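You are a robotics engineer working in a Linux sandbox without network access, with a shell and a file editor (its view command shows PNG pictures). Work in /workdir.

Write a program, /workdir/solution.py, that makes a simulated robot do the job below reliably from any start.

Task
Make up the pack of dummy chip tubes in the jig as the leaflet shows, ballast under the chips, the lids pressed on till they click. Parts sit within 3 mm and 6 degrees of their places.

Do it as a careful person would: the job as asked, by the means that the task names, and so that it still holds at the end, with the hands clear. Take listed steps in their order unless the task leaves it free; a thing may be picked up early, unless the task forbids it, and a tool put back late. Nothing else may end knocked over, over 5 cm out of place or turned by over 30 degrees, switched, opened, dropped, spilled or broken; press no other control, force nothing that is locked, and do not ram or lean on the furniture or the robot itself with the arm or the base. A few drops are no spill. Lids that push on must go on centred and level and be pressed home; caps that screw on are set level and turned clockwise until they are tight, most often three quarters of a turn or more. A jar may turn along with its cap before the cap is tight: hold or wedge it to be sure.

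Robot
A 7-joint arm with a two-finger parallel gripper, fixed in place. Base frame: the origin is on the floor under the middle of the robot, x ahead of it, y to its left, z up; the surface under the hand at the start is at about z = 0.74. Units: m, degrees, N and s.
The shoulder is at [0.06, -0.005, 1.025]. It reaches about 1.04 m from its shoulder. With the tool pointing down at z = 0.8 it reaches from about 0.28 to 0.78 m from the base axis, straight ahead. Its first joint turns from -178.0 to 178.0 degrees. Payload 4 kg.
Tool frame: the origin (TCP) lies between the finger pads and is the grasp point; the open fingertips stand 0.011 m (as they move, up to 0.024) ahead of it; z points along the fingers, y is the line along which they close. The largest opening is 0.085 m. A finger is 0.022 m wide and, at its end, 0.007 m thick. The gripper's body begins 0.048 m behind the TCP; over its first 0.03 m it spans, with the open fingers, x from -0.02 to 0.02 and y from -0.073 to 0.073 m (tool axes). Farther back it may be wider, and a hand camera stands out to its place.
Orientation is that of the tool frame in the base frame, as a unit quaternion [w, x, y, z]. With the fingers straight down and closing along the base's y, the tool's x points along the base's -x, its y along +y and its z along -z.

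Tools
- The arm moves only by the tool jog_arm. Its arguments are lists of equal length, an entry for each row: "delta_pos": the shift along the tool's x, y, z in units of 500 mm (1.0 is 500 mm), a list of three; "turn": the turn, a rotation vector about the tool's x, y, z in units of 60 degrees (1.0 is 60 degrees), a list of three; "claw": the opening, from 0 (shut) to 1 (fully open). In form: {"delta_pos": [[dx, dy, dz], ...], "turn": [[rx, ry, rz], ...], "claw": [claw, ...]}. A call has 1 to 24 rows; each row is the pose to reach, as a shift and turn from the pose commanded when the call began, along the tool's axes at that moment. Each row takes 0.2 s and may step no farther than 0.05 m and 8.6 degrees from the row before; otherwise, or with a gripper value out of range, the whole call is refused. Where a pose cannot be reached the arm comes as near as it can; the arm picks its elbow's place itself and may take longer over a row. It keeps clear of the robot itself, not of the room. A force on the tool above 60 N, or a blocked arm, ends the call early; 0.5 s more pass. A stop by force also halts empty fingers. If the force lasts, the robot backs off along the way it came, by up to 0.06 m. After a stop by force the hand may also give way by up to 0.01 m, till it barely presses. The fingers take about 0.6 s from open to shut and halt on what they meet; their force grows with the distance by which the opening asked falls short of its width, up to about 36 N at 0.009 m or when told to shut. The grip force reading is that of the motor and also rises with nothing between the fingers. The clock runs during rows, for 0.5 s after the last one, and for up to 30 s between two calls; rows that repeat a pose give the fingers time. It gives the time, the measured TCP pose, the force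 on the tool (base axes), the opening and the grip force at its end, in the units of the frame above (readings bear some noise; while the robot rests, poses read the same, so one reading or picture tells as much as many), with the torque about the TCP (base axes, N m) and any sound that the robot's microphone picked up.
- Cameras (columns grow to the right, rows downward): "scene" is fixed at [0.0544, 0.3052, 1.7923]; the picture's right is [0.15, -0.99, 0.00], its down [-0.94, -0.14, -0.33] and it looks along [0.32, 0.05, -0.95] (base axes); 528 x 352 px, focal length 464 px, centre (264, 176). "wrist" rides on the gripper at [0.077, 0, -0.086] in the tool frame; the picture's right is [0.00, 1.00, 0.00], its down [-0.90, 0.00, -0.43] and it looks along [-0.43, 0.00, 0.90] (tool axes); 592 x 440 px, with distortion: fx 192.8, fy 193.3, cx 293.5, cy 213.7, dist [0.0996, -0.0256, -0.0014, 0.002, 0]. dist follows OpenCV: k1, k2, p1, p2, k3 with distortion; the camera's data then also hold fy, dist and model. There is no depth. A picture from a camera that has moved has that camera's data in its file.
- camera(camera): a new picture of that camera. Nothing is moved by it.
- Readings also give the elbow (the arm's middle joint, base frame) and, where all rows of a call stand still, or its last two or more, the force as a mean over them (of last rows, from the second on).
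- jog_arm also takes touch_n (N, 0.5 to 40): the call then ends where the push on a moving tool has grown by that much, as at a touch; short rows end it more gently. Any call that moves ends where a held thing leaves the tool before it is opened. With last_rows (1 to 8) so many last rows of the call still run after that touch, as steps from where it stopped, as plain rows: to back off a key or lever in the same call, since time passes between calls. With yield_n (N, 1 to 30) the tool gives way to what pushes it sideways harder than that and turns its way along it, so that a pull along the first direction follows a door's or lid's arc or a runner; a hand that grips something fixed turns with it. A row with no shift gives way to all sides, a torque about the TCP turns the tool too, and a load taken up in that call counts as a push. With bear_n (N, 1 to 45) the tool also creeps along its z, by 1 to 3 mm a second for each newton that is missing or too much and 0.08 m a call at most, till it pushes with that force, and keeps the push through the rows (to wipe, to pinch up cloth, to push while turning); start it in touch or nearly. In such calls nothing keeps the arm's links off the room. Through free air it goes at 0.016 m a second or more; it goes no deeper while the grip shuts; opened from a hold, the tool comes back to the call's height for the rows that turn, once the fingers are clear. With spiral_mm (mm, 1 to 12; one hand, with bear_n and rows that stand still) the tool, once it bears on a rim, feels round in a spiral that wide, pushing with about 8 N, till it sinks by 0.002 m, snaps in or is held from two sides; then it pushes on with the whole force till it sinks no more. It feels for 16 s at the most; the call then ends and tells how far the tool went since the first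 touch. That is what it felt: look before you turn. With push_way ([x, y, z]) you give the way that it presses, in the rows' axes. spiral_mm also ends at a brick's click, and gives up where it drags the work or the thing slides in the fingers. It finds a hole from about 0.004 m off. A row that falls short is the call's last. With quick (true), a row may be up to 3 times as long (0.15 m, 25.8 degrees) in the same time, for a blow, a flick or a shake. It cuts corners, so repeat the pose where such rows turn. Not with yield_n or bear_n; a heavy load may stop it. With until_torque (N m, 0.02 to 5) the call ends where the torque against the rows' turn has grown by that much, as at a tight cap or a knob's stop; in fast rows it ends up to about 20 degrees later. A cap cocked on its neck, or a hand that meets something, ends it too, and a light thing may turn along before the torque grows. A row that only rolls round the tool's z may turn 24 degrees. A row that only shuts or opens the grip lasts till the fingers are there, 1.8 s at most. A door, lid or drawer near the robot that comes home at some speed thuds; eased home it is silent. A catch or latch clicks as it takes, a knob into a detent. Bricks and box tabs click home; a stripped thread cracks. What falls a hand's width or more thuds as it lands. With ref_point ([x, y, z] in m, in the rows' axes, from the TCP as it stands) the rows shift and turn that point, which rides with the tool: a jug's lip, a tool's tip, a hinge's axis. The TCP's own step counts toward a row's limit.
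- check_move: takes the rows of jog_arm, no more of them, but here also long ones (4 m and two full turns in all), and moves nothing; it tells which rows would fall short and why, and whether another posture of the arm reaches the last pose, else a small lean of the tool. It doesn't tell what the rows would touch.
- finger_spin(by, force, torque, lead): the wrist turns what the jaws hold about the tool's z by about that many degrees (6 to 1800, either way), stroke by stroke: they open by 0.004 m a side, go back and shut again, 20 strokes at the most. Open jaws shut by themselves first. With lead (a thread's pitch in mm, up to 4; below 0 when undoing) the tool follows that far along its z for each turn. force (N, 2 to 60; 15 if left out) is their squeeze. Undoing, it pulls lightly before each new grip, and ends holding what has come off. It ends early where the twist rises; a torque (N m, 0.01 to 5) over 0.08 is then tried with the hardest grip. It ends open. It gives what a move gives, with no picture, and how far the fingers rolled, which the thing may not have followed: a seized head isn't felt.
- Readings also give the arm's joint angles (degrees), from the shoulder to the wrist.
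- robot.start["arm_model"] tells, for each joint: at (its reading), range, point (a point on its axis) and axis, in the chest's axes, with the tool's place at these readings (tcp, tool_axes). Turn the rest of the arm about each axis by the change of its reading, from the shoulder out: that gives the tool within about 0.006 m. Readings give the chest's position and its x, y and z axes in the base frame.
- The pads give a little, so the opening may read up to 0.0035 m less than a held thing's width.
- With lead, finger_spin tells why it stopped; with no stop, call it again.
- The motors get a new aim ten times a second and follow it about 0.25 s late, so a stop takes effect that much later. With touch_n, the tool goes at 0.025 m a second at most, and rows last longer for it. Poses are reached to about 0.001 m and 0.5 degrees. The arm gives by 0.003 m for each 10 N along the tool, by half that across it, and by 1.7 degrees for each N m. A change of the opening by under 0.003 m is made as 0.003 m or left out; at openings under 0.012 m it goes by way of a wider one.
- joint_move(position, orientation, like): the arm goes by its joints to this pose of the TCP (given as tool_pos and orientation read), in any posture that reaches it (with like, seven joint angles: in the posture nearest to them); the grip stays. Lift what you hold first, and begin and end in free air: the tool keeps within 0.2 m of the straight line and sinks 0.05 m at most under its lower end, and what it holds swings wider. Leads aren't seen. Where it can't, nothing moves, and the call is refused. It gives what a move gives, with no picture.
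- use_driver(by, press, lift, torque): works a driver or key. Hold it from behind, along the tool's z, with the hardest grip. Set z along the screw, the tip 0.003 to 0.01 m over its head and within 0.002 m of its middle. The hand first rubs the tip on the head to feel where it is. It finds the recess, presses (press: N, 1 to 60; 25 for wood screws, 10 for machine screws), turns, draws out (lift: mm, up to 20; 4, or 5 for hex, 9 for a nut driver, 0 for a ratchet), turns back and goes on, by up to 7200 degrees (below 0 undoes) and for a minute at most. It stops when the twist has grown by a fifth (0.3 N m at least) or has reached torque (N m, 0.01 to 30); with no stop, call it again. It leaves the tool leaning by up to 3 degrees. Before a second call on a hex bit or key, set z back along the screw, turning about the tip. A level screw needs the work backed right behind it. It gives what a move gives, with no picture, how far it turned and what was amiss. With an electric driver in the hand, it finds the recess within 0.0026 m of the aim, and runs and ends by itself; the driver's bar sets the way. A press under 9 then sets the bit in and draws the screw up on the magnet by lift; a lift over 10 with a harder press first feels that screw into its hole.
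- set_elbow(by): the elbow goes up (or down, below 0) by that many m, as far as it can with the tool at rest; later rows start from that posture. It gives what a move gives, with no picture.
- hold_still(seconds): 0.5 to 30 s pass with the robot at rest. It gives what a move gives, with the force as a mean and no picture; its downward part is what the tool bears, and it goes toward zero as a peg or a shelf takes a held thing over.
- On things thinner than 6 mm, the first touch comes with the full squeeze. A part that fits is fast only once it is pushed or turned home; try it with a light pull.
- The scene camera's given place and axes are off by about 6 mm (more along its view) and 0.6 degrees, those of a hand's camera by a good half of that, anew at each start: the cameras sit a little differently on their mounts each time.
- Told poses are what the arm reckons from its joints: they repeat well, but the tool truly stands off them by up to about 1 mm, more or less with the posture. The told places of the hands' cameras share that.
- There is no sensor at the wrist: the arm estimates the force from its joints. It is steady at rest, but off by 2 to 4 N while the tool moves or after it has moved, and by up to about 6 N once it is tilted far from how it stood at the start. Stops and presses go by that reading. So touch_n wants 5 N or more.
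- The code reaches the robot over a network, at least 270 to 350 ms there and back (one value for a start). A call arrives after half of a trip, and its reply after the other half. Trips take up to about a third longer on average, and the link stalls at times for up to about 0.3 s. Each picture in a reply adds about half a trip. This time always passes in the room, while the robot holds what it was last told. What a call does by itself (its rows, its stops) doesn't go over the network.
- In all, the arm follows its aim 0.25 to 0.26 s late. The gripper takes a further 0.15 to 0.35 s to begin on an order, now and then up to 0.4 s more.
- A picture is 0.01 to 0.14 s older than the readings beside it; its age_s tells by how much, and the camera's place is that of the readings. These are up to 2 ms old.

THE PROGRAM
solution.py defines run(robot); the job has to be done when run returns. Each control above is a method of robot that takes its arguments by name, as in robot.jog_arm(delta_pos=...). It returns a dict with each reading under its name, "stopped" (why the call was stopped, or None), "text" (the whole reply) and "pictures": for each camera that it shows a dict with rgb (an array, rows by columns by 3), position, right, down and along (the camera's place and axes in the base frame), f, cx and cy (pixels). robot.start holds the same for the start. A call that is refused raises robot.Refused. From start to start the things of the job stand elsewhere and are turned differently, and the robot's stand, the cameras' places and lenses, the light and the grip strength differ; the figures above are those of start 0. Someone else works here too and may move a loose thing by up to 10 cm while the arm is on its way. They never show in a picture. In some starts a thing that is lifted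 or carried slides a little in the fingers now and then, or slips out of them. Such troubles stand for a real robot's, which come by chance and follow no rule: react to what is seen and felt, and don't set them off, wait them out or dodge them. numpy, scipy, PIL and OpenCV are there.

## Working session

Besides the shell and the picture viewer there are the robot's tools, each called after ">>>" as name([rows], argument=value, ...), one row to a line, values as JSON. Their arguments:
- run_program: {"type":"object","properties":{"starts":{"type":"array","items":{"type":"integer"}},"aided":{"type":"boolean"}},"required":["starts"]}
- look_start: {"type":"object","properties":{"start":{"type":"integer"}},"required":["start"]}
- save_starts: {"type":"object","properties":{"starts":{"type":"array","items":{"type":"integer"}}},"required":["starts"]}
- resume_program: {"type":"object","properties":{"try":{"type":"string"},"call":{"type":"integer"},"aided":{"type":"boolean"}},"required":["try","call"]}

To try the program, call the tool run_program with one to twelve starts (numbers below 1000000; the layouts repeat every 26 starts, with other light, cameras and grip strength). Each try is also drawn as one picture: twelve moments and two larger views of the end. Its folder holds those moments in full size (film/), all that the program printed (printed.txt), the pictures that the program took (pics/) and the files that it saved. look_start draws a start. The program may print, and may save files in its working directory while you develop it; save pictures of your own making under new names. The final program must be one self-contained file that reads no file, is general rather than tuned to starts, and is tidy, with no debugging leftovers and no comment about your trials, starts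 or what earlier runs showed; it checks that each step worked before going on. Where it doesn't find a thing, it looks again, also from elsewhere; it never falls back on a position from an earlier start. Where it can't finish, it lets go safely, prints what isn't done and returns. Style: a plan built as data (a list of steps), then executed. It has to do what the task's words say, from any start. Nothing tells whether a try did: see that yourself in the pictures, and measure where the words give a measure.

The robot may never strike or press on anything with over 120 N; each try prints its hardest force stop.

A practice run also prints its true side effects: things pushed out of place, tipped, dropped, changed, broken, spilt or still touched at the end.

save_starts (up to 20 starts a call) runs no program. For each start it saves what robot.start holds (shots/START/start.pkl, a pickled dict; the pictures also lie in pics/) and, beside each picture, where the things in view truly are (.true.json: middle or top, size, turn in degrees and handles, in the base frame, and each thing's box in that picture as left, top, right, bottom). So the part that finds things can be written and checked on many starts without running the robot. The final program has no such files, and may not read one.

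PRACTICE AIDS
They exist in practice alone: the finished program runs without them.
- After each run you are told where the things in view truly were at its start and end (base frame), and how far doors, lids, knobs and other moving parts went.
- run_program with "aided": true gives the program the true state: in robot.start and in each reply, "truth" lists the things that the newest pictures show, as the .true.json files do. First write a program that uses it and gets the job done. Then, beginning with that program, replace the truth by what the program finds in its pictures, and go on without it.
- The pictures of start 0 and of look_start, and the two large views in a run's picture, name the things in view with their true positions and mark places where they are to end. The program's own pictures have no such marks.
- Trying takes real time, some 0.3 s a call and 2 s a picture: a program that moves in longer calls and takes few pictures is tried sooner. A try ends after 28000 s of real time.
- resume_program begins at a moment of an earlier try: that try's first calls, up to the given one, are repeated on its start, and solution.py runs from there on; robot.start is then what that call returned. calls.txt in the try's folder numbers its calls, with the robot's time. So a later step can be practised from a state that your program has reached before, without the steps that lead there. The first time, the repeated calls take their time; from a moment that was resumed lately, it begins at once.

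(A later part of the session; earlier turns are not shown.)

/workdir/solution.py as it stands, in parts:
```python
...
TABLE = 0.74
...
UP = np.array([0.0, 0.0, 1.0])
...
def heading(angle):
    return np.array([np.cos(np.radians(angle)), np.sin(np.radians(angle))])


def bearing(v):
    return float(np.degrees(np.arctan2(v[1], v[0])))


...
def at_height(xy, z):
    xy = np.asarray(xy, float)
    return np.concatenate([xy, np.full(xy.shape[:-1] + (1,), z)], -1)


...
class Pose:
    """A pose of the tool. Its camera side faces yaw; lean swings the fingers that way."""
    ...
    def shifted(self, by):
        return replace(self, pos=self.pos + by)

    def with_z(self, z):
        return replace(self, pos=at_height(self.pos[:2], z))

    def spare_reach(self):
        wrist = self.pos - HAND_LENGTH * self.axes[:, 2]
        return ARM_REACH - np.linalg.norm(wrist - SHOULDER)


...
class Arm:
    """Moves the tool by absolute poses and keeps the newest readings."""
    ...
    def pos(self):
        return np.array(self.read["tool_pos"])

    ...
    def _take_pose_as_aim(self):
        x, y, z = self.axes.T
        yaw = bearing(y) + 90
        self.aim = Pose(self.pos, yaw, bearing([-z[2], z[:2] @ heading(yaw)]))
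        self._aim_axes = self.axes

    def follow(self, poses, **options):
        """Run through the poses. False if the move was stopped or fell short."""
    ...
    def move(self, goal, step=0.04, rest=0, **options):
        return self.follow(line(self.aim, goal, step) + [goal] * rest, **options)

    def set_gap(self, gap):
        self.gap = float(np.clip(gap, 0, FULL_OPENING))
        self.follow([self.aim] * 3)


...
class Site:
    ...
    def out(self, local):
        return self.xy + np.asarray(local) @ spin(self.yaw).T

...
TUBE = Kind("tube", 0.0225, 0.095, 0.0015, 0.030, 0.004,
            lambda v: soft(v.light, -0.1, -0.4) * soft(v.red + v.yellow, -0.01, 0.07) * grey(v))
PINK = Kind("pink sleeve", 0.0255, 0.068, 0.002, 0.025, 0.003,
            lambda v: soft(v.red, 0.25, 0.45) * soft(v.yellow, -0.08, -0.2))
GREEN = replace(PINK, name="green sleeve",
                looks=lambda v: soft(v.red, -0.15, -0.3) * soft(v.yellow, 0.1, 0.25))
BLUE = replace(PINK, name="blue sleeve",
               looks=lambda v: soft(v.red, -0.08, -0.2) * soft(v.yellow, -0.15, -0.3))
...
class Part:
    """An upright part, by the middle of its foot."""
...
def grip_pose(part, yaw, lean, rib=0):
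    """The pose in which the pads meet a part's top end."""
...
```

>>> resume_program(try="011_start9", call=40)

```text
start 9: the program ran to its end; ended at 108 s after 12 calls; force stops 0; side effects: tubes tube2 broken; picture: runs/013_start9/film.png
truly, at the start (base frame, m): plain tube middle [0.742, 0.433, 0.787], turned 170.0 degrees; pink sleeve middle [0.635, 0.161, 0.774], turned -137.0 degrees; ballast weight middle [0.378, 0.054, 0.765], turned 52.0 degrees; fake chip stack middle [0.534, -0.041, 0.758], turned -114.0 degrees; plain tube middle [0.633, 0.465, 0.787], turned 171.0 degrees; green sleeve middle [0.536, 0.285, 0.774], turned 78.0 degrees; ballast weight middle [0.484, -0.113, 0.765], turned 136.0 degrees; fake chip stack middle [0.398, -0.026, 0.758], turned 164.0 degrees; plain tube middle [0.651, 0.073, 0.787], turned 102.0 degrees; blue sleeve middle [0.422, 0.39, 0.774], turned -35.0 degrees; ballast weight middle [0.607, -0.016, 0.765], turned -58.0 degrees; fake chip stack middle [0.465, -0.234, 0.758], turned -57.0 degrees; tube carrier middle [0.456, 0.171, 0.754], turned 92.0 degrees; tube lid middle [0.363, -0.206, 0.748], turned 123.0 degrees; tube lid middle [0.655, -0.129, 0.748], turned 156.0 degrees; tube lid middle [0.806, -0.187, 0.748], turned 93.0 degrees
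truly, at the end (base frame, m): plain tube middle [0.742, 0.433, 0.787], turned 170.0 degrees; pink sleeve middle [0.635, 0.161, 0.774], turned -137.0 degrees; ballast weight middle [0.378, 0.054, 0.765], turned 52.0 degrees; fake chip stack middle [0.534, -0.041, 0.758], turned -114.0 degrees; plain tube middle [0.633, 0.465, 0.787], turned 171.0 degrees; green sleeve middle [0.536, 0.285, 0.774], turned 78.0 degrees; ballast weight middle [0.484, -0.113, 0.765], turned 136.0 degrees; fake chip stack middle [0.398, -0.026, 0.758], turned 164.0 degrees; plain tube middle [0.651, 0.073, 0.787], turned 102.0 degrees; blue sleeve middle [0.422, 0.39, 0.774], turned -35.0 degrees; ballast weight middle [0.607, -0.016, 0.765], turned -58.0 degrees; fake chip stack middle [0.465, -0.234, 0.758], turned -57.0 degrees; tube carrier middle [0.456, 0.171, 0.754], turned 92.0 degrees; tube lid middle [0.655, -0.129, 0.748], turned 156.0 degrees; tube lid middle [0.806, -0.187, 0.748], turned 93.0 degrees; tube pack leaflet middle [0.827, 0.144, 0.873], turned -99.0 degrees
start [0.651  0.0725 0.8269] 0.0632
0 0.05 (0.0455, 1.1) (0.0455, 1.7)  None
0.5 0.0497 (0.0455, 2.6) (0.0455, 3.0)  None
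1 0.0504 (0.0448, 2.5) (0.0448, 2.6)  None
1.5 0.0504 (0.0461, 0.0) (0.0432, 0.1) crack None
```

```bash
cd /workdir; cat > tmp/exp_head.py <<'E'

np.set_printoptions(suppress=True, precision=4, linewidth=170)
import json
def unwind(robot,arm):
    arm.move(arm.aim.with_z(1.1)); p=Pose(at_height(0.45*heading(25),1.1),25)
    q=np.roll(Rotation.from_matrix(p.axes).as_quat(),1)
    arm.read=robot.joint_move(position=p.pos.tolist(),orientation=q.tolist(),like=[25,15,0,85,0,80,0]); arm._take_pose_as_aim()
def goto_grip(arm,kind,xy,gap):
    p=grip_pose(Part(kind,at_height(xy,TABLE)),bearing(xy)+30,0); arm.gap=gap
    arm.move(arm.aim.with_z(0.9)); arm.move(p.with_z(0.9),rest=2); arm.move(p,0.01,rest=3)
E
cat src/[a-y]_*.py tmp/exp_head.py > solution.py; cat >> solution.py <<'E'
def run(robot):
    arm=Arm(robot); unwind(robot,arm); print(arm.read['joint angles'])
    for kind,xy,wide,d in ((PINK,(0.635,0.161),0.018,2),(GREEN,(0.536,0.285),0.005,2),(BLUE,(0.422,0.39),0.018,3),(TUBE,(0.651,0.073),0.018,3)):
        w0=2*kind.radius; goto_grip(arm,kind,np.array(xy),w0+0.018); arm.heard=''; out=[]
        for i in range(14):
            arm.set_gap(w0+wide); t=arm.read['time_s']
            arm.set_gap(w0-d/1000); a='%.1fs %.1f/%.1f'%(arm.read['time_s']-t,arm.read['opening']*1000,arm.read['gripper_force'])
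            arm.follow([arm.aim]*4); out.append(a+'>%.1f/%.1f'%(arm.read['opening']*1000,arm.read['gripper_force'])+arm.heard)
            if arm.heard: break
        print(kind.name,wide,d,' | '.join(out)); arm.set_gap(w0+0.018)
    arm.move(arm.aim.with_z(1.0))
E
```

```text
(no output)
```

>>> run_program(starts=[9], aided=true)

```text
start 9: the program ran to its end; ended at 284 s after 148 calls; force stops 0; side effects: tubes green broken; picture: runs/014_start9/film.png
truly, at the start (base frame, m): plain tube middle [0.742, 0.433, 0.787], turned 170.0 degrees; pink sleeve middle [0.635, 0.161, 0.774], turned -137.0 degrees; ballast weight middle [0.378, 0.054, 0.765], turned 52.0 degrees; fake chip stack middle [0.534, -0.041, 0.758], turned -114.0 degrees; plain tube middle [0.633, 0.465, 0.787], turned 171.0 degrees; green sleeve middle [0.536, 0.285, 0.774], turned 78.0 degrees; ballast weight middle [0.484, -0.113, 0.765], turned 136.0 degrees; fake chip stack middle [0.398, -0.026, 0.758], turned 164.0 degrees; plain tube middle [0.651, 0.073, 0.787], turned 102.0 degrees; blue sleeve middle [0.422, 0.39, 0.774], turned -35.0 degrees; ballast weight middle [0.607, -0.016, 0.765], turned -58.0 degrees; fake chip stack middle [0.465, -0.234, 0.758], turned -57.0 degrees; tube carrier middle [0.456, 0.171, 0.754], turned 92.0 degrees; tube lid middle [0.363, -0.206, 0.748], turned 123.0 degrees; tube lid middle [0.655, -0.129, 0.748], turned 156.0 degrees; tube lid middle [0.806, -0.187, 0.748], turned 93.0 degrees
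truly, at the end (base frame, m): plain tube middle [0.742, 0.433, 0.787], turned 170.0 degrees; pink sleeve middle [0.636, 0.161, 0.774], turned -137.0 degrees; ballast weight middle [0.378, 0.054, 0.765], turned 52.0 degrees; fake chip stack middle [0.534, -0.041, 0.758], turned -114.0 degrees; plain tube middle [0.633, 0.465, 0.787], turned 171.0 degrees; green sleeve middle [0.536, 0.285, 0.774], turned 78.0 degrees; ballast weight middle [0.484, -0.113, 0.765], turned 136.0 degrees; fake chip stack middle [0.398, -0.026, 0.758], turned 164.0 degrees; plain tube middle [0.652, 0.073, 0.787], turned 102.0 degrees; blue sleeve middle [0.422, 0.39, 0.774], turned -34.0 degrees; ballast weight middle [0.607, -0.016, 0.765], turned -58.0 degrees; fake chip stack middle [0.465, -0.234, 0.758], turned -57.0 degrees; tube carrier middle [0.456, 0.171, 0.754], turned 92.0 degrees; tube lid middle [0.363, -0.206, 0.748], turned 123.0 degrees; tube lid middle [0.655, -0.129, 0.748], turned 156.0 degrees; tube lid middle [0.806, -0.187, 0.748], turned 93.0 degrees
[26.4, 11.4, -2.5, 83.7, 0.4, 84.9, -3.9]
pink sleeve 0.018 2 2.6s 48.8/0.1>49.1/0.0 | 1.8s 49.1/0.1>49.1/0.1 | 1.8s 49.1/0.1>49.1/0.1 | 1.8s 49.1/0.1>49.1/0.0 | 1.9s 49.1/0.0>49.1/0.1 | 1.8s 49.1/0.1>49.1/0.0 | 1.8s 49.1/0.0>49.1/0.0 | 1.8s 49.1/0.1>49.1/0.1 | 1.9s 49.1/0.0>49.1/0.0 | 1.8s 49.1/0.0>49.1/0.1 | 1.8s 49.1/0.1>49.1/0.1 | 1.8s 49.1/0.0>49.1/0.0 | 1.9s 49.1/0.0>49.1/0.0 | 1.8s 49.1/0.0>49.1/0.0
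green sleeve 0.005 2 2.6s 49.7/0.1>49.1/0.0crack
blue sleeve 0.018 3 2.2s 50.0/9.5>50.0/8.9 | 1.8s 50.0/9.5>50.0/9.0 | 2.0s 50.0/9.3>50.0/8.5 | 2.0s 50.0/9.9>50.0/9.5 | 2.1s 50.0/9.4>50.0/9.0 | 1.9s 50.0/9.4>50.0/9.5 | 2.2s 50.0/9.3>50.0/8.9 | 2.0s 50.0/9.3>50.0/9.9 | 2.0s 50.0/8.7>50.0/9.3 | 2.3s 50.0/9.4>50.0/9.4 | 2.0s 50.0/9.2>50.0/9.2 | 2.0s 50.0/8.5>50.0/8.5 | 1.9s 50.0/9.7>50.0/9.2 | 2.1s 50.0/9.5>50.0/9.5
tube 0.018 3 2.5s 45.2/15.7>45.2/16.4 | 2.0s 45.2/16.5>45.2/16.5 | 2.0s 45.2/17.1>45.2/17.3 | 2.0s 45.2/16.9>45.2/16.8 | 1.8s 44.8/16.9>44.8/16.4 | 2.1s 44.8/16.6>44.8/17.0 | 2.0s 45.2/16.5>45.2/16.8 | 2.1s 44.8/17.2>44.8/16.6 | 2.1s 45.2/16.6>45.2/16.2 | 2.0s 45.2/16.3>45.2/16.3 | 2.9s 45.2/15.9>45.2/15.8 | 2.0s 45.2/17.0>45.2/16.9 | 2.5s 45.2/15.6>45.2/15.4 | 2.1s 44.8/16.5>44.8/16.6
```

```bash
cd /workdir; cat src/[a-y]_*.py tmp/exp_head.py > solution.py; cat >> solution.py <<'E'
def run(robot):
    arm=Arm(robot); unwind(robot,arm)
    def rd(t): return '%.1fs %.1f/%.1f'%(arm.read['time_s']-t,arm.read['opening']*1000,arm.read['gripper_force'])+str(arm.read.get('heard',''))
    def close(w,rows=1):
        t=arm.read['time_s']; arm.gap=w; arm.follow([arm.aim]*rows); a=rd(t)
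        t=arm.read['time_s']; arm.read=robot.hold_still(seconds=1.0); arm.heard+=str(arm.read.get('heard','')); return a+'>'+rd(t)[5:]
    def slip():
        z=arm.aim; F=[]; f0=arm.read['wrist_force'][2]
        for i in range(4): arm.move(arm.aim.shifted(-0.003*UP),0.001,rest=2); F.append(round(arm.read['mean force'][2]-f0,1))
        arm.gap+=0.012; arm.follow([arm.aim]*2); arm.move(z,rest=2); return F
    for kind,xy,ds in ((PINK,(0.635,0.161),(1,1.3,1.6,2,2,1,0.5,2.5,3,3.5,4,5,6,7,8)),(GREEN,(0.536,0.285),(0.5,1,1.3,4,3,3,2.5,2,1)),(TUBE,(0.651,0.073),(0,0.5,3,2.5,2,1.5,1,0))):
        w0=2*kind.radius; goto_grip(arm,kind,np.array(xy),w0+0.018); arm.heard=''
        for d in ds:
            arm.set_gap(w0+0.018); r=close(w0-d/1000)
            print(kind.name,d,r,slip() if not arm.heard else '',arm.heard)
            if arm.heard: break
        arm.set_gap(w0+0.018)
    arm.move(arm.aim.with_z(1.0))
E
```

```text
(no output)
```

>>> run_program(starts=[9])

```text
start 9: the program crashed; ended at 61 s after 29 calls; force stops 0; side effects: tubes pink is still touched; picture: runs/015_start9/film.png
truly, at the start (base frame, m): plain tube middle [0.742, 0.433, 0.787], turned 170.0 degrees; pink sleeve middle [0.635, 0.161, 0.774], turned -137.0 degrees; ballast weight middle [0.378, 0.054, 0.765], turned 52.0 degrees; fake chip stack middle [0.534, -0.041, 0.758], turned -114.0 degrees; plain tube middle [0.633, 0.465, 0.787], turned 171.0 degrees; green sleeve middle [0.536, 0.285, 0.774], turned 78.0 degrees; ballast weight middle [0.484, -0.113, 0.765], turned 136.0 degrees; fake chip stack middle [0.398, -0.026, 0.758], turned 164.0 degrees; plain tube middle [0.651, 0.073, 0.787], turned 102.0 degrees; blue sleeve middle [0.422, 0.39,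 0.774], turned -35.0 degrees; ballast weight middle [0.607, -0.016, 0.765], turned -58.0 degrees; fake chip stack middle [0.465, -0.234, 0.758], turned -57.0 degrees; tube carrier middle [0.456, 0.171, 0.754], turned 92.0 degrees; tube lid middle [0.363, -0.206, 0.748], turned 123.0 degrees; tube lid middle [0.655, -0.129, 0.748], turned 156.0 degrees; tube lid middle [0.806, -0.187, 0.748], turned 93.0 degrees
truly, at the end (base frame, m): plain tube middle [0.742, 0.433, 0.787], turned 170.0 degrees; pink sleeve middle [0.635, 0.161, 0.774], turned -137.0 degrees; ballast weight middle [0.378, 0.054, 0.765], turned 52.0 degrees; fake chip stack middle [0.534, -0.041, 0.758], turned -114.0 degrees; plain tube middle [0.633, 0.465, 0.787], turned 171.0 degrees; green sleeve middle [0.536, 0.285, 0.774], turned 78.0 degrees; plain tube middle [0.651, 0.073, 0.787], turned 102.0 degrees; blue sleeve middle [0.422, 0.39, 0.774], turned -35.0 degrees; ballast weight middle [0.607, -0.016, 0.765], turned -58.0 degrees; fake chip stack middle [0.465, -0.234, 0.758], turned -57.0 degrees; tube carrier middle [0.456, 0.171, 0.754], turned 92.0 degrees; tube lid middle [0.363, -0.206, 0.748], turned 123.0 degrees; tube lid middle [0.655, -0.129, 0.748], turned 156.0 degrees; tube lid middle [0.806, -0.187, 0.748], turned 93.0 degrees; tube pack leaflet middle [0.827, 0.144, 0.873], turned -99.0 degrees; spindle cap middle [0.517, 0.58, 0.751], turned -90.0 degrees
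pink sleeve 1 1.4s 50.8/2.0>50.8/1.7 [2.5, 4.0, 4.0, 3.7] 
pink sleeve 1.3 1.6s 50.8/2.9>50.8/2.6 [2.8, 2.5, 2.8, 2.8] 
Traceback (most recent call last):
  File "solution.py", line 1078, in run
    print(kind.name,d,r,slip() if not arm.heard else '',arm.heard)
                        ~~~~^^
  File "solution.py", line 1072, in slip
    for i in range(4): arm.move(arm.aim.shifted(-0.003*UP),0.001,rest=2); F.append(round(arm.read['mean force'][2]-f0,1))
                                                                                         ~~~~~~~~^^^^^^^^^^^^^^
KeyError: 'mean force'
```

```bash
cd /workdir; python3 - <<'E'
s=open('solution.py').read()
s=s.replace("for i in range(4): arm.move(arm.aim.shifted(-0.003*UP),0.001,rest=2); F.append(round(arm.read['mean force'][2]-f0,1))",
"for i in range(3): ok=arm.move(arm.aim.shifted(-0.003*UP),0.001,rest=2); F.append(round(arm.read['wrist_force'][2]-f0,1) if ok else arm.read['stopped'][15:50]+str(arm.read['opening']))")
open('solution.py','w').write(s)
E
```

```text
(no output)
```

>>> run_program(starts=[9], aided=true)

```text
start 9: the program ran to its end; ended at 476 s after 258 calls; force stops 0; side effects: tubes green broken; picture: runs/016_start9/film.png
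truly, at the start (base frame, m): plain tube middle [0.742, 0.433, 0.787], turned 170.0 degrees; pink sleeve middle [0.635, 0.161, 0.774], turned -137.0 degrees; ballast weight middle [0.378, 0.054, 0.765], turned 52.0 degrees; fake chip stack middle [0.534, -0.041, 0.758], turned -114.0 degrees; plain tube middle [0.633, 0.465, 0.787], turned 171.0 degrees; green sleeve middle [0.536, 0.285, 0.774], turned 78.0 degrees; ballast weight middle [0.484, -0.113, 0.765], turned 136.0 degrees; fake chip stack middle [0.398, -0.026, 0.758], turned 164.0 degrees; plain tube middle [0.651, 0.073, 0.787], turned 102.0 degrees; blue sleeve middle [0.422, 0.39, 0.774], turned -35.0 degrees; ballast weight middle [0.607, -0.016, 0.765], turned -58.0 degrees; fake chip stack middle [0.465, -0.234, 0.758], turned -57.0 degrees; tube carrier middle [0.456, 0.171, 0.754], turned 92.0 degrees; tube lid middle [0.363, -0.206, 0.748], turned 123.0 degrees; tube lid middle [0.655, -0.129, 0.748], turned 156.0 degrees; tube lid middle [0.806, -0.187, 0.748], turned 93.0 degrees
truly, at the end (base frame, m): plain tube middle [0.742, 0.433, 0.787], turned 170.0 degrees; pink sleeve middle [0.638, 0.162, 0.774], turned -141.0 degrees; ballast weight middle [0.378, 0.054, 0.765], turned 52.0 degrees; fake chip stack middle [0.534, -0.041, 0.758], turned -114.0 degrees; plain tube middle [0.633, 0.465, 0.787], turned 171.0 degrees; green sleeve middle [0.537, 0.284, 0.774], turned 76.0 degrees; ballast weight middle [0.484, -0.113, 0.765], turned 136.0 degrees; fake chip stack middle [0.398, -0.026, 0.758], turned 164.0 degrees; plain tube middle [0.653, 0.073, 0.787], turned 101.0 degrees; blue sleeve middle [0.422, 0.39, 0.774], turned -35.0 degrees; ballast weight middle [0.607, -0.016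, 0.765], turned -58.0 degrees; fake chip stack middle [0.465, -0.234, 0.758], turned -57.0 degrees; tube carrier middle [0.456, 0.171, 0.754], turned 92.0 degrees; tube lid middle [0.363, -0.206, 0.748], turned 123.0 degrees; tube lid middle [0.655, -0.129, 0.748], turned 156.0 degrees; tube lid middle [0.806, -0.187, 0.748], turned 93.0 degrees
pink sleeve 1 1.6s 50.8/2.0>50.8/1.7 [1.7, 2.2, 1.7] 
pink sleeve 1.3 1.6s 50.8/3.5>50.8/2.6 [4.3, 5.2, 5.0] 
pink sleeve 1.6 1.4s 50.8/3.0>50.8/3.5 [3.6, 2.6, 1.8] 
pink sleeve 2 1.5s 49.7/0.1>49.7/0.1 [1.5, 2.7, 2.1] 
pink sleeve 2 1.4s 49.7/0.0>49.7/0.0 [1.6, 2.6, 2.4] 
pink sleeve 1 1.4s 50.4/0.0>50.4/0.0 [1.5, 1.6, 2.1] 
pink sleeve 0.5 1.5s 50.4/0.1>50.4/0.0 [2.1, 2.6, 1.9] 
pink sleeve 2.5 1.4s 48.8/2.1>48.8/1.6 [2.7, 3.2, 3.3] 
pink sleeve 3 1.7s 48.8/3.2>48.8/3.1 [2.6, 3.1, 3.1] 
pink sleeve 3.5 1.4s 48.8/3.1>48.8/3.6 [3.6, 3.3, 3.8] 
pink sleeve 4 1.4s 48.1/0.9>48.1/1.2 [2.1, 2.2, 2.5] 
pink sleeve 5 1.5s 47.2/5.4>47.2/5.4 [4.2, 4.9, 5.5] 
pink sleeve 6 1.8s 47.2/9.8>47.2/9.9 [4.9, 8.5, 10.0] 
pink sleeve 7 1.6s 46.8/16.2>46.8/16.0 [4.7, 9.4, 11.7] 
pink sleeve 8 1.5s 46.4/19.8>46.4/19.5 [5.1, 9.4, 13.1] 
green sleeve 0.5 1.4s 50.8/0.7>50.8/1.1 [0.4, 0.5, 0.7] 
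green sleeve 1 1.5s 50.8/2.4>50.8/2.1 [3.5, 4.7, 5.0] 
green sleeve 1.3 1.5s 50.4/3.0>50.4/3.3 [3.4, 4.3, 5.0] 
green sleeve 4 1.6s 49.7/15.9>49.7/15.7 [5.0, 10.1, 11.1] 
green sleeve 3 1.5s 50.0/11.7>50.0/8.9 [5.4, 7.1, 7.3] 
green sleeve 3 1.4s 50.0/9.7>50.0/9.5 [5.3, 7.3, 8.6] 
green sleeve 2.5 1.4s 50.0/9.8>50.0/9.0 [5.2, 7.0, 7.7] 
green sleeve 2 2.2s 46.1/23.1crack>49.1/0.1  crack
tube 0 1.4s 46.1/1.0>46.1/1.4 [0.7, 0.7, 1.4] 
tube 0.5 1.5s 45.5/2.4>45.5/2.7 [5.0, 1.8, 2.1] 
tube 3 1.5s 43.2/1.3>43.2/1.0 [2.8, 7.3, 7.8] 
tube 2.5 1.4s 43.2/2.5>43.2/2.3 [2.6, 3.0, 3.5] 
tube 2 1.6s 43.2/0.9>43.2/0.6 [2.2, 3.0, 3.5] 
tube 1.5 1.7s 43.9/0.0>43.9/0.0 [0.3, 1.7, 2.2] 
tube 1 1.4s 43.9/0.1>43.9/0.0 [1.9, 2.1, 2.7] 
tube 0 1.4s 45.2/0.0>45.2/0.1 [1.7, 2.3, 3.3]
```

```bash
cd /workdir; for d in runs/010_* runs/011_*; do echo $d $(grep -a "held \[" $d/notes.txt | awk '$(NF-1)>0.041 && $NF<17 || ($(NF-1)>0.041&&$(NF-1)<0.047) {printf "%.1f/%s ", $(NF-1)*1000,$NF}'); done
cat src/[a-y]_*.py tmp/exp_head.py > solution.py; cat >> solution.py <<'E'
def run(robot):
    T=[t for t in robot.start['truth'] if 'sleeve' in t['name'] or t['name']=='plain tube']
    arm=Arm(robot); unwind(robot,arm); rng=np.random.default_rng(1); f=open('exp.txt','w')
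    def rd(): return '%.1f/%.1f'%(arm.read['opening']*1000,arm.read['gripper_force'])
    for t in T:
        xy=np.array(t['centre'][:2]); kind=TUBE if 'tube' in t['name'] else PINK; w0=2*kind.radius
        if Pose(at_height(xy,0.9),0).spare_reach()<0.005 or min(np.linalg.norm(xy-u['centre'][:2]) for u in T if u is not t)<0.085: continue
        goto_grip(arm,kind,xy,w0+0.018); arm.heard=''; base=arm.aim; out=[]
        for d in ([0.3]*8+[4]*12 if kind is TUBE else [1]*8+[4]*12):
            arm.gap=w0+0.018; arm.follow([arm.aim]*2)
            p=replace(base,yaw=base.yaw+rng.uniform(-20,20),pos=base.pos+np.r_[rng.uniform(-0.001,0.001,2),0])
            arm.move(p,rest=1)
            arm.set_gap(w0-d/1000); out.append(rd()+arm.heard)
            if arm.heard: break
        print(t['name'],*out,file=f); arm.set_gap(w0+0.018)
    arm.move(arm.aim.with_z(1.0))
E
```

```text
runs/010_start0 45.2/11.5 44.8/10.5 44.8/10.3 44.8/10.3 50.5/6.1 50.2/5.6 50.5/5.5
runs/010_start3 44.9/12.7 44.9/12.5 45.2/12.6 45.2/13.1 49.5/6.2 49.9/4.1 50.3/4.9 49.9/5.4 49.5/5.0 49.5/3.4
runs/011_start1 44.3/12.1 44.3/11.9 44.3/11.8 44.3/10.0 44.6/12.1 44.6/11.9 50.0/5.2 50.4/6.3 49.7/4.9 50.4/5.3
runs/011_start2 44.8/17.6 44.4/14.6 44.8/15.1 44.8/18.3 50.4/7.0 50.4/7.5 50.0/6.4 50.0/9.3 50.0/8.7
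runs/011_start4
runs/011_start6 44.7/14.7 44.3/11.2 44.7/13.5 44.7/15.1 50.4/6.4 50.0/6.6 50.0/5.0
runs/011_start8 44.7/16.2 44.5/15.9 45.2/16.7 44.7/20.0 49.7/5.5 50.4/7.2 49.9/7.6
runs/011_start9 43.9/18.3 43.9/19.8 44.5/21.0 44.8/21.6 44.8/23.1 50.0/7.3 50.4/0.0 50.0/9.7
```

>>> run_program(starts=[9,6,4], aided=true)

```text
start 9: the program ran to its end; ended at 458 s after 259 calls; force stops 0; side effects: none; picture: runs/017_start9/film.png
truly, at the start (base frame, m): plain tube middle [0.742, 0.433, 0.787], turned 170.0 degrees; pink sleeve middle [0.635, 0.161, 0.774], turned -137.0 degrees; ballast weight middle [0.378, 0.054, 0.765], turned 52.0 degrees; fake chip stack middle [0.534, -0.041, 0.758], turned -114.0 degrees; plain tube middle [0.633, 0.465, 0.787], turned 171.0 degrees; green sleeve middle [0.536, 0.285, 0.774], turned 78.0 degrees; ballast weight middle [0.484, -0.113, 0.765], turned 136.0 degrees; fake chip stack middle [0.398, -0.026, 0.758], turned 164.0 degrees; plain tube middle [0.651, 0.073, 0.787], turned 102.0 degrees; blue sleeve middle [0.422, 0.39, 0.774], turned -35.0 degrees; ballast weight middle [0.607, -0.016, 0.765], turned -58.0 degrees; fake chip stack middle [0.465, -0.234, 0.758], turned -57.0 degrees; tube carrier middle [0.456, 0.171, 0.754], turned 92.0 degrees; tube lid middle [0.363, -0.206, 0.748], turned 123.0 degrees; tube lid middle [0.655, -0.129, 0.748], turned 156.0 degrees; tube lid middle [0.806, -0.187, 0.748], turned 93.0 degrees
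truly, at the end (base frame, m): plain tube middle [0.742, 0.433, 0.787], turned 170.0 degrees; pink sleeve middle [0.636, 0.161, 0.774], turned -135.0 degrees; ballast weight middle [0.378, 0.054, 0.765], turned 52.0 degrees; fake chip stack middle [0.534, -0.041, 0.758], turned -114.0 degrees; plain tube middle [0.633, 0.465, 0.787], turned 171.0 degrees; green sleeve middle [0.536, 0.284, 0.774], turned 79.0 degrees; ballast weight middle [0.484, -0.113, 0.765], turned 136.0 degrees; fake chip stack middle [0.398, -0.026, 0.758], turned 164.0 degrees; plain tube middle [0.652, 0.072, 0.787], turned 104.0 degrees; blue sleeve middle [0.424, 0.39, 0.774], turned -34.0 degrees; ballast weight middle [0.607, -0.016, 0.765], turned -58.0 degrees; fake chip stack middle [0.465, -0.234, 0.758], turned -57.0 degrees; tube carrier middle [0.456, 0.171, 0.754], turned 92.0 degrees; tube lid middle [0.363, -0.206, 0.748], turned 123.0 degrees; tube lid middle [0.655, -0.129, 0.748], turned 156.0 degrees; tube lid middle [0.806, -0.187, 0.748], turned 93.0 degrees

start 6: the program ran to its end; ended at 559 s after 323 calls; force stops 0; side effects: none; picture: runs/017_start6/film.png
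truly, at the start (base frame, m): plain tube middle [0.723, 0.556, 0.787], turned 84.0 degrees; pink sleeve middle [0.5, 0.375, 0.774], turned 86.0 degrees; ballast weight middle [0.401, -0.058, 0.765], turned -103.0 degrees; fake chip stack middle [0.738, -0.112, 0.758], turned -87.0 degrees; plain tube middle [0.587, 0.393, 0.787], turned 126.0 degrees; green sleeve middle [0.671, 0.189, 0.774], turned -149.0 degrees; ballast weight middle [0.44, 0.036, 0.765], turned 66.0 degrees; fake chip stack middle [0.491, -0.065, 0.758], turned -108.0 degrees; plain tube middle [0.407, 0.547, 0.787], turned -87.0 degrees; blue sleeve middle [0.401, 0.415, 0.774], turned -179.0 degrees; ballast weight middle [0.623, -0.021, 0.765], turned -4.0 degrees; fake chip stack middle [0.573, -0.115, 0.758], turned -136.0 degrees; tube carrier middle [0.413, 0.209, 0.754], turned -90.0 degrees; tube lid middle [0.413, -0.209, 0.748], turned -111.0 degrees; tube lid middle [0.494, -0.193, 0.748], turned 88.0 degrees; tube lid middle [0.494, 0.127, 0.748], turned 43.0 degrees
truly, at the end (base frame, m): plain tube middle [0.723, 0.556, 0.787], turned 84.0 degrees; pink sleeve middle [0.5, 0.375, 0.774], turned 88.0 degrees; ballast weight middle [0.401, -0.058, 0.765], turned -103.0 degrees; fake chip stack middle [0.738, -0.112, 0.758], turned -87.0 degrees; plain tube middle [0.586, 0.393, 0.787], turned 129.0 degrees; green sleeve middle [0.67, 0.188, 0.774], turned -151.0 degrees; ballast weight middle [0.44, 0.036, 0.765], turned 66.0 degrees; fake chip stack middle [0.491, -0.065, 0.758], turned -108.0 degrees; plain tube middle [0.406, 0.547, 0.787], turned -88.0 degrees; blue sleeve middle [0.399, 0.416, 0.774], turned -176.0 degrees; ballast weight middle [0.623, -0.021, 0.765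], turned -4.0 degrees; fake chip stack middle [0.573, -0.115, 0.758], turned -136.0 degrees; tube carrier middle [0.413, 0.209, 0.754], turned -90.0 degrees; tube lid middle [0.413, -0.209, 0.748], turned -111.0 degrees; tube lid middle [0.494, -0.193, 0.748], turned 88.0 degrees; tube lid middle [0.494, 0.127, 0.748], turned 43.0 degrees

start 4: the program ran to its end; ended at 358 s after 195 calls; force stops 0; side effects: none; picture: runs/017_start4/film.png
truly, at the start (base frame, m): plain tube middle [0.644, 0.312, 0.787], turned -85.0 degrees; pink sleeve middle [0.411, 0.533, 0.774], turned 143.0 degrees; ballast weight middle [0.413, 0.073, 0.765], turned 96.0 degrees; fake chip stack middle [0.454, -0.014, 0.758], turned -73.0 degrees; plain tube middle [0.573, 0.528, 0.787], turned 146.0 degrees; green sleeve middle [0.442, 0.435, 0.774], turned 12.0 degrees; ballast weight middle [0.765, -0.145, 0.765], turned 110.0 degrees; fake chip stack middle [0.464, -0.181, 0.758], turned 85.0 degrees; plain tube middle [0.659, 0.436, 0.787], turned -175.0 degrees; blue sleeve middle [0.433, 0.639, 0.774], turned -109.0 degrees; ballast weight middle [0.508, -0.105, 0.765], turned -178.0 degrees; fake chip stack middle [0.379, 0.213, 0.758], turned -172.0 degrees; tube carrier middle [0.47, 0.267, 0.754], turned -96.0 degrees; tube lid middle [0.489, 0.088, 0.748], turned -39.0 degrees; tube lid middle [0.639, 0.188, 0.748], turned -129.0 degrees; tube lid middle [0.692, -0.073, 0.748], turned 84.0 degrees
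truly, at the end (base frame, m): plain tube middle [0.643, 0.314, 0.787], turned -86.0 degrees; pink sleeve middle [0.41, 0.534, 0.774], turned 147.0 degrees; ballast weight middle [0.413, 0.073, 0.765], turned 96.0 degrees; fake chip stack middle [0.454, -0.014, 0.758], turned -73.0 degrees; plain tube middle [0.573, 0.528, 0.787], turned 146.0 degrees; green sleeve middle [0.441, 0.435, 0.774], turned 13.0 degrees; ballast weight middle [0.765, -0.145, 0.765], turned 110.0 degrees; fake chip stack middle [0.464, -0.181, 0.758], turned 85.0 degrees; plain tube middle [0.659, 0.436, 0.787], turned -175.0 degrees; blue sleeve middle [0.433, 0.639, 0.774], turned -109.0 degrees; ballast weight middle [0.508, -0.105, 0.765], turned -178.0 degrees; fake chip stack middle [0.379, 0.213, 0.758], turned -172.0 degrees; tube carrier middle [0.47, 0.267, 0.754], turned -96.0 degrees; tube lid middle [0.489, 0.088, 0.748], turned -39.0 degrees; tube lid middle [0.639, 0.188, 0.748], turned -129.0 degrees; tube lid middle [0.692, -0.073, 0.748], turned 84.0 degrees
```

```bash
cd /workdir; tail -n 9 runs/017_*/exp.txt
```

```text
==> runs/017_start4/exp.txt <==
plain tube 45.4/1.1 45.4/3.5 45.4/3.3 45.1/2.3 45.4/2.8 45.4/3.1 45.4/1.1 45.4/2.9 45.1/14.0 45.1/14.1 44.8/14.1 44.8/14.6 44.5/13.8 44.5/11.5 44.5/14.0 44.8/14.0 44.8/14.3 44.8/14.1 44.8/14.1 45.1/14.0
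pink sleeve 50.9/1.4 49.9/1.3 50.6/1.6 50.9/1.0 50.6/2.6 50.9/0.6 50.9/0.0 50.9/0.0 49.6/9.6 49.6/6.3 49.6/8.0 49.9/10.3 49.6/7.4 49.6/7.1 49.9/8.9 49.9/10.1 49.9/10.3 49.6/10.5 49.6/7.0 49.9/10.6
green sleeve 50.9/1.0 49.9/0.5 50.9/2.7 50.6/0.2 50.6/0.1 50.9/0.8 50.9/2.3 50.6/0.5 49.6/10.1 49.9/10.6 49.6/6.5 49.6/8.0 49.9/10.4 49.6/10.3 49.9/10.8 49.6/6.3 49.9/10.8 49.6/7.0 49.6/7.2 49.9/8.4

==> runs/017_start6/exp.txt <==
pink sleeve 50.8/1.4 50.8/1.0 50.4/2.1 50.4/0.4 50.8/1.5 50.8/2.8 50.4/0.1 50.8/1.1 50.0/11.2 50.0/8.0 50.0/10.6 49.6/6.8 50.0/9.1 50.0/8.0 50.0/8.1 50.0/10.7 49.6/6.7 49.6/8.1 49.6/8.0 50.0/8.5
plain tube 45.6/3.3 45.1/0.0 45.6/1.0 45.6/3.5 45.6/2.9 45.1/2.9 45.6/1.1 45.1/2.2 44.7/14.4 44.3/11.6 44.3/12.0 44.7/13.1 44.7/11.8 44.3/11.1 44.7/13.1 44.7/15.3 45.1/14.9 44.7/14.7 44.3/11.1 45.1/14.1
green sleeve 50.8/1.1 50.0/1.3 50.8/1.8 50.4/0.0 50.4/0.0 50.8/0.5 50.8/2.6 50.4/0.5 50.0/7.6 50.0/11.1 49.6/6.7 49.6/8.9 50.0/9.1 50.0/7.1 50.0/11.2 49.6/6.5 50.0/9.5 49.6/7.4 49.6/7.8 50.0/9.0
plain tube 45.6/3.5 45.1/3.3 45.1/0.0 45.6/1.0 45.1/1.8 45.1/0.1 45.6/2.2 45.1/1.9 44.7/12.6 44.7/14.6 45.1/15.5 45.1/15.0 44.7/14.3 44.7/15.1 45.1/13.0 45.1/14.8 44.7/15.1 44.7/14.4 44.7/11.7 44.7/12.9
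blue sleeve 50.4/0.7 50.4/0.0 50.8/1.2 50.0/1.6 50.8/1.7 50.8/0.9 50.4/2.0 50.8/0.9 50.0/10.6 50.0/10.5 50.0/8.1 50.0/10.8 50.0/11.3 49.6/7.1 49.6/6.9 50.0/9.7 49.6/6.9 49.6/7.0 49.1/7.5 49.6/8.8

==> runs/017_start9/exp.txt <==
pink sleeve 50.8/1.8 50.8/0.6 50.4/1.1 50.8/1.7 50.8/0.0 50.8/1.3 50.4/1.4 50.0/0.1 49.7/15.4 49.1/10.9 50.0/14.3 49.1/13.5 50.0/14.7 49.7/16.1 49.7/15.7 50.0/15.5 49.7/13.0 49.1/10.4 49.1/10.9 49.7/13.9
green sleeve 50.4/2.2 50.4/0.0 50.4/0.2 50.8/1.2 50.4/2.4 50.8/1.2 50.8/0.1 50.8/0.0 49.1/13.4 49.1/10.4 49.7/11.4 50.0/12.6 49.7/13.2 49.1/10.7 49.7/13.9 49.7/12.6 50.0/15.6 49.7/12.8 49.1/12.1 50.0/14.4
plain tube 45.5/1.2 45.5/3.3 45.2/2.8 45.5/2.0 45.5/3.6 45.2/2.3 45.2/1.3 46.1/1.8 43.9/18.1 43.6/16.3 44.5/19.6 43.9/17.1 43.6/13.9 43.9/16.9 43.9/16.1 43.9/16.3 43.6/13.5 43.9/16.9 43.9/16.3 44.5/19.7
blue sleeve 50.8/1.1 50.8/0.1 50.8/0.0 50.8/0.9 50.0/0.3 50.4/1.1 50.8/1.6 50.0/1.0 49.7/13.3 49.7/14.4 50.0/14.1 49.7/12.4 50.0/15.6 49.7/15.6 49.7/16.1 49.7/15.5 50.0/16.3 49.7/15.1 49.1/10.2 49.7/13.9
```

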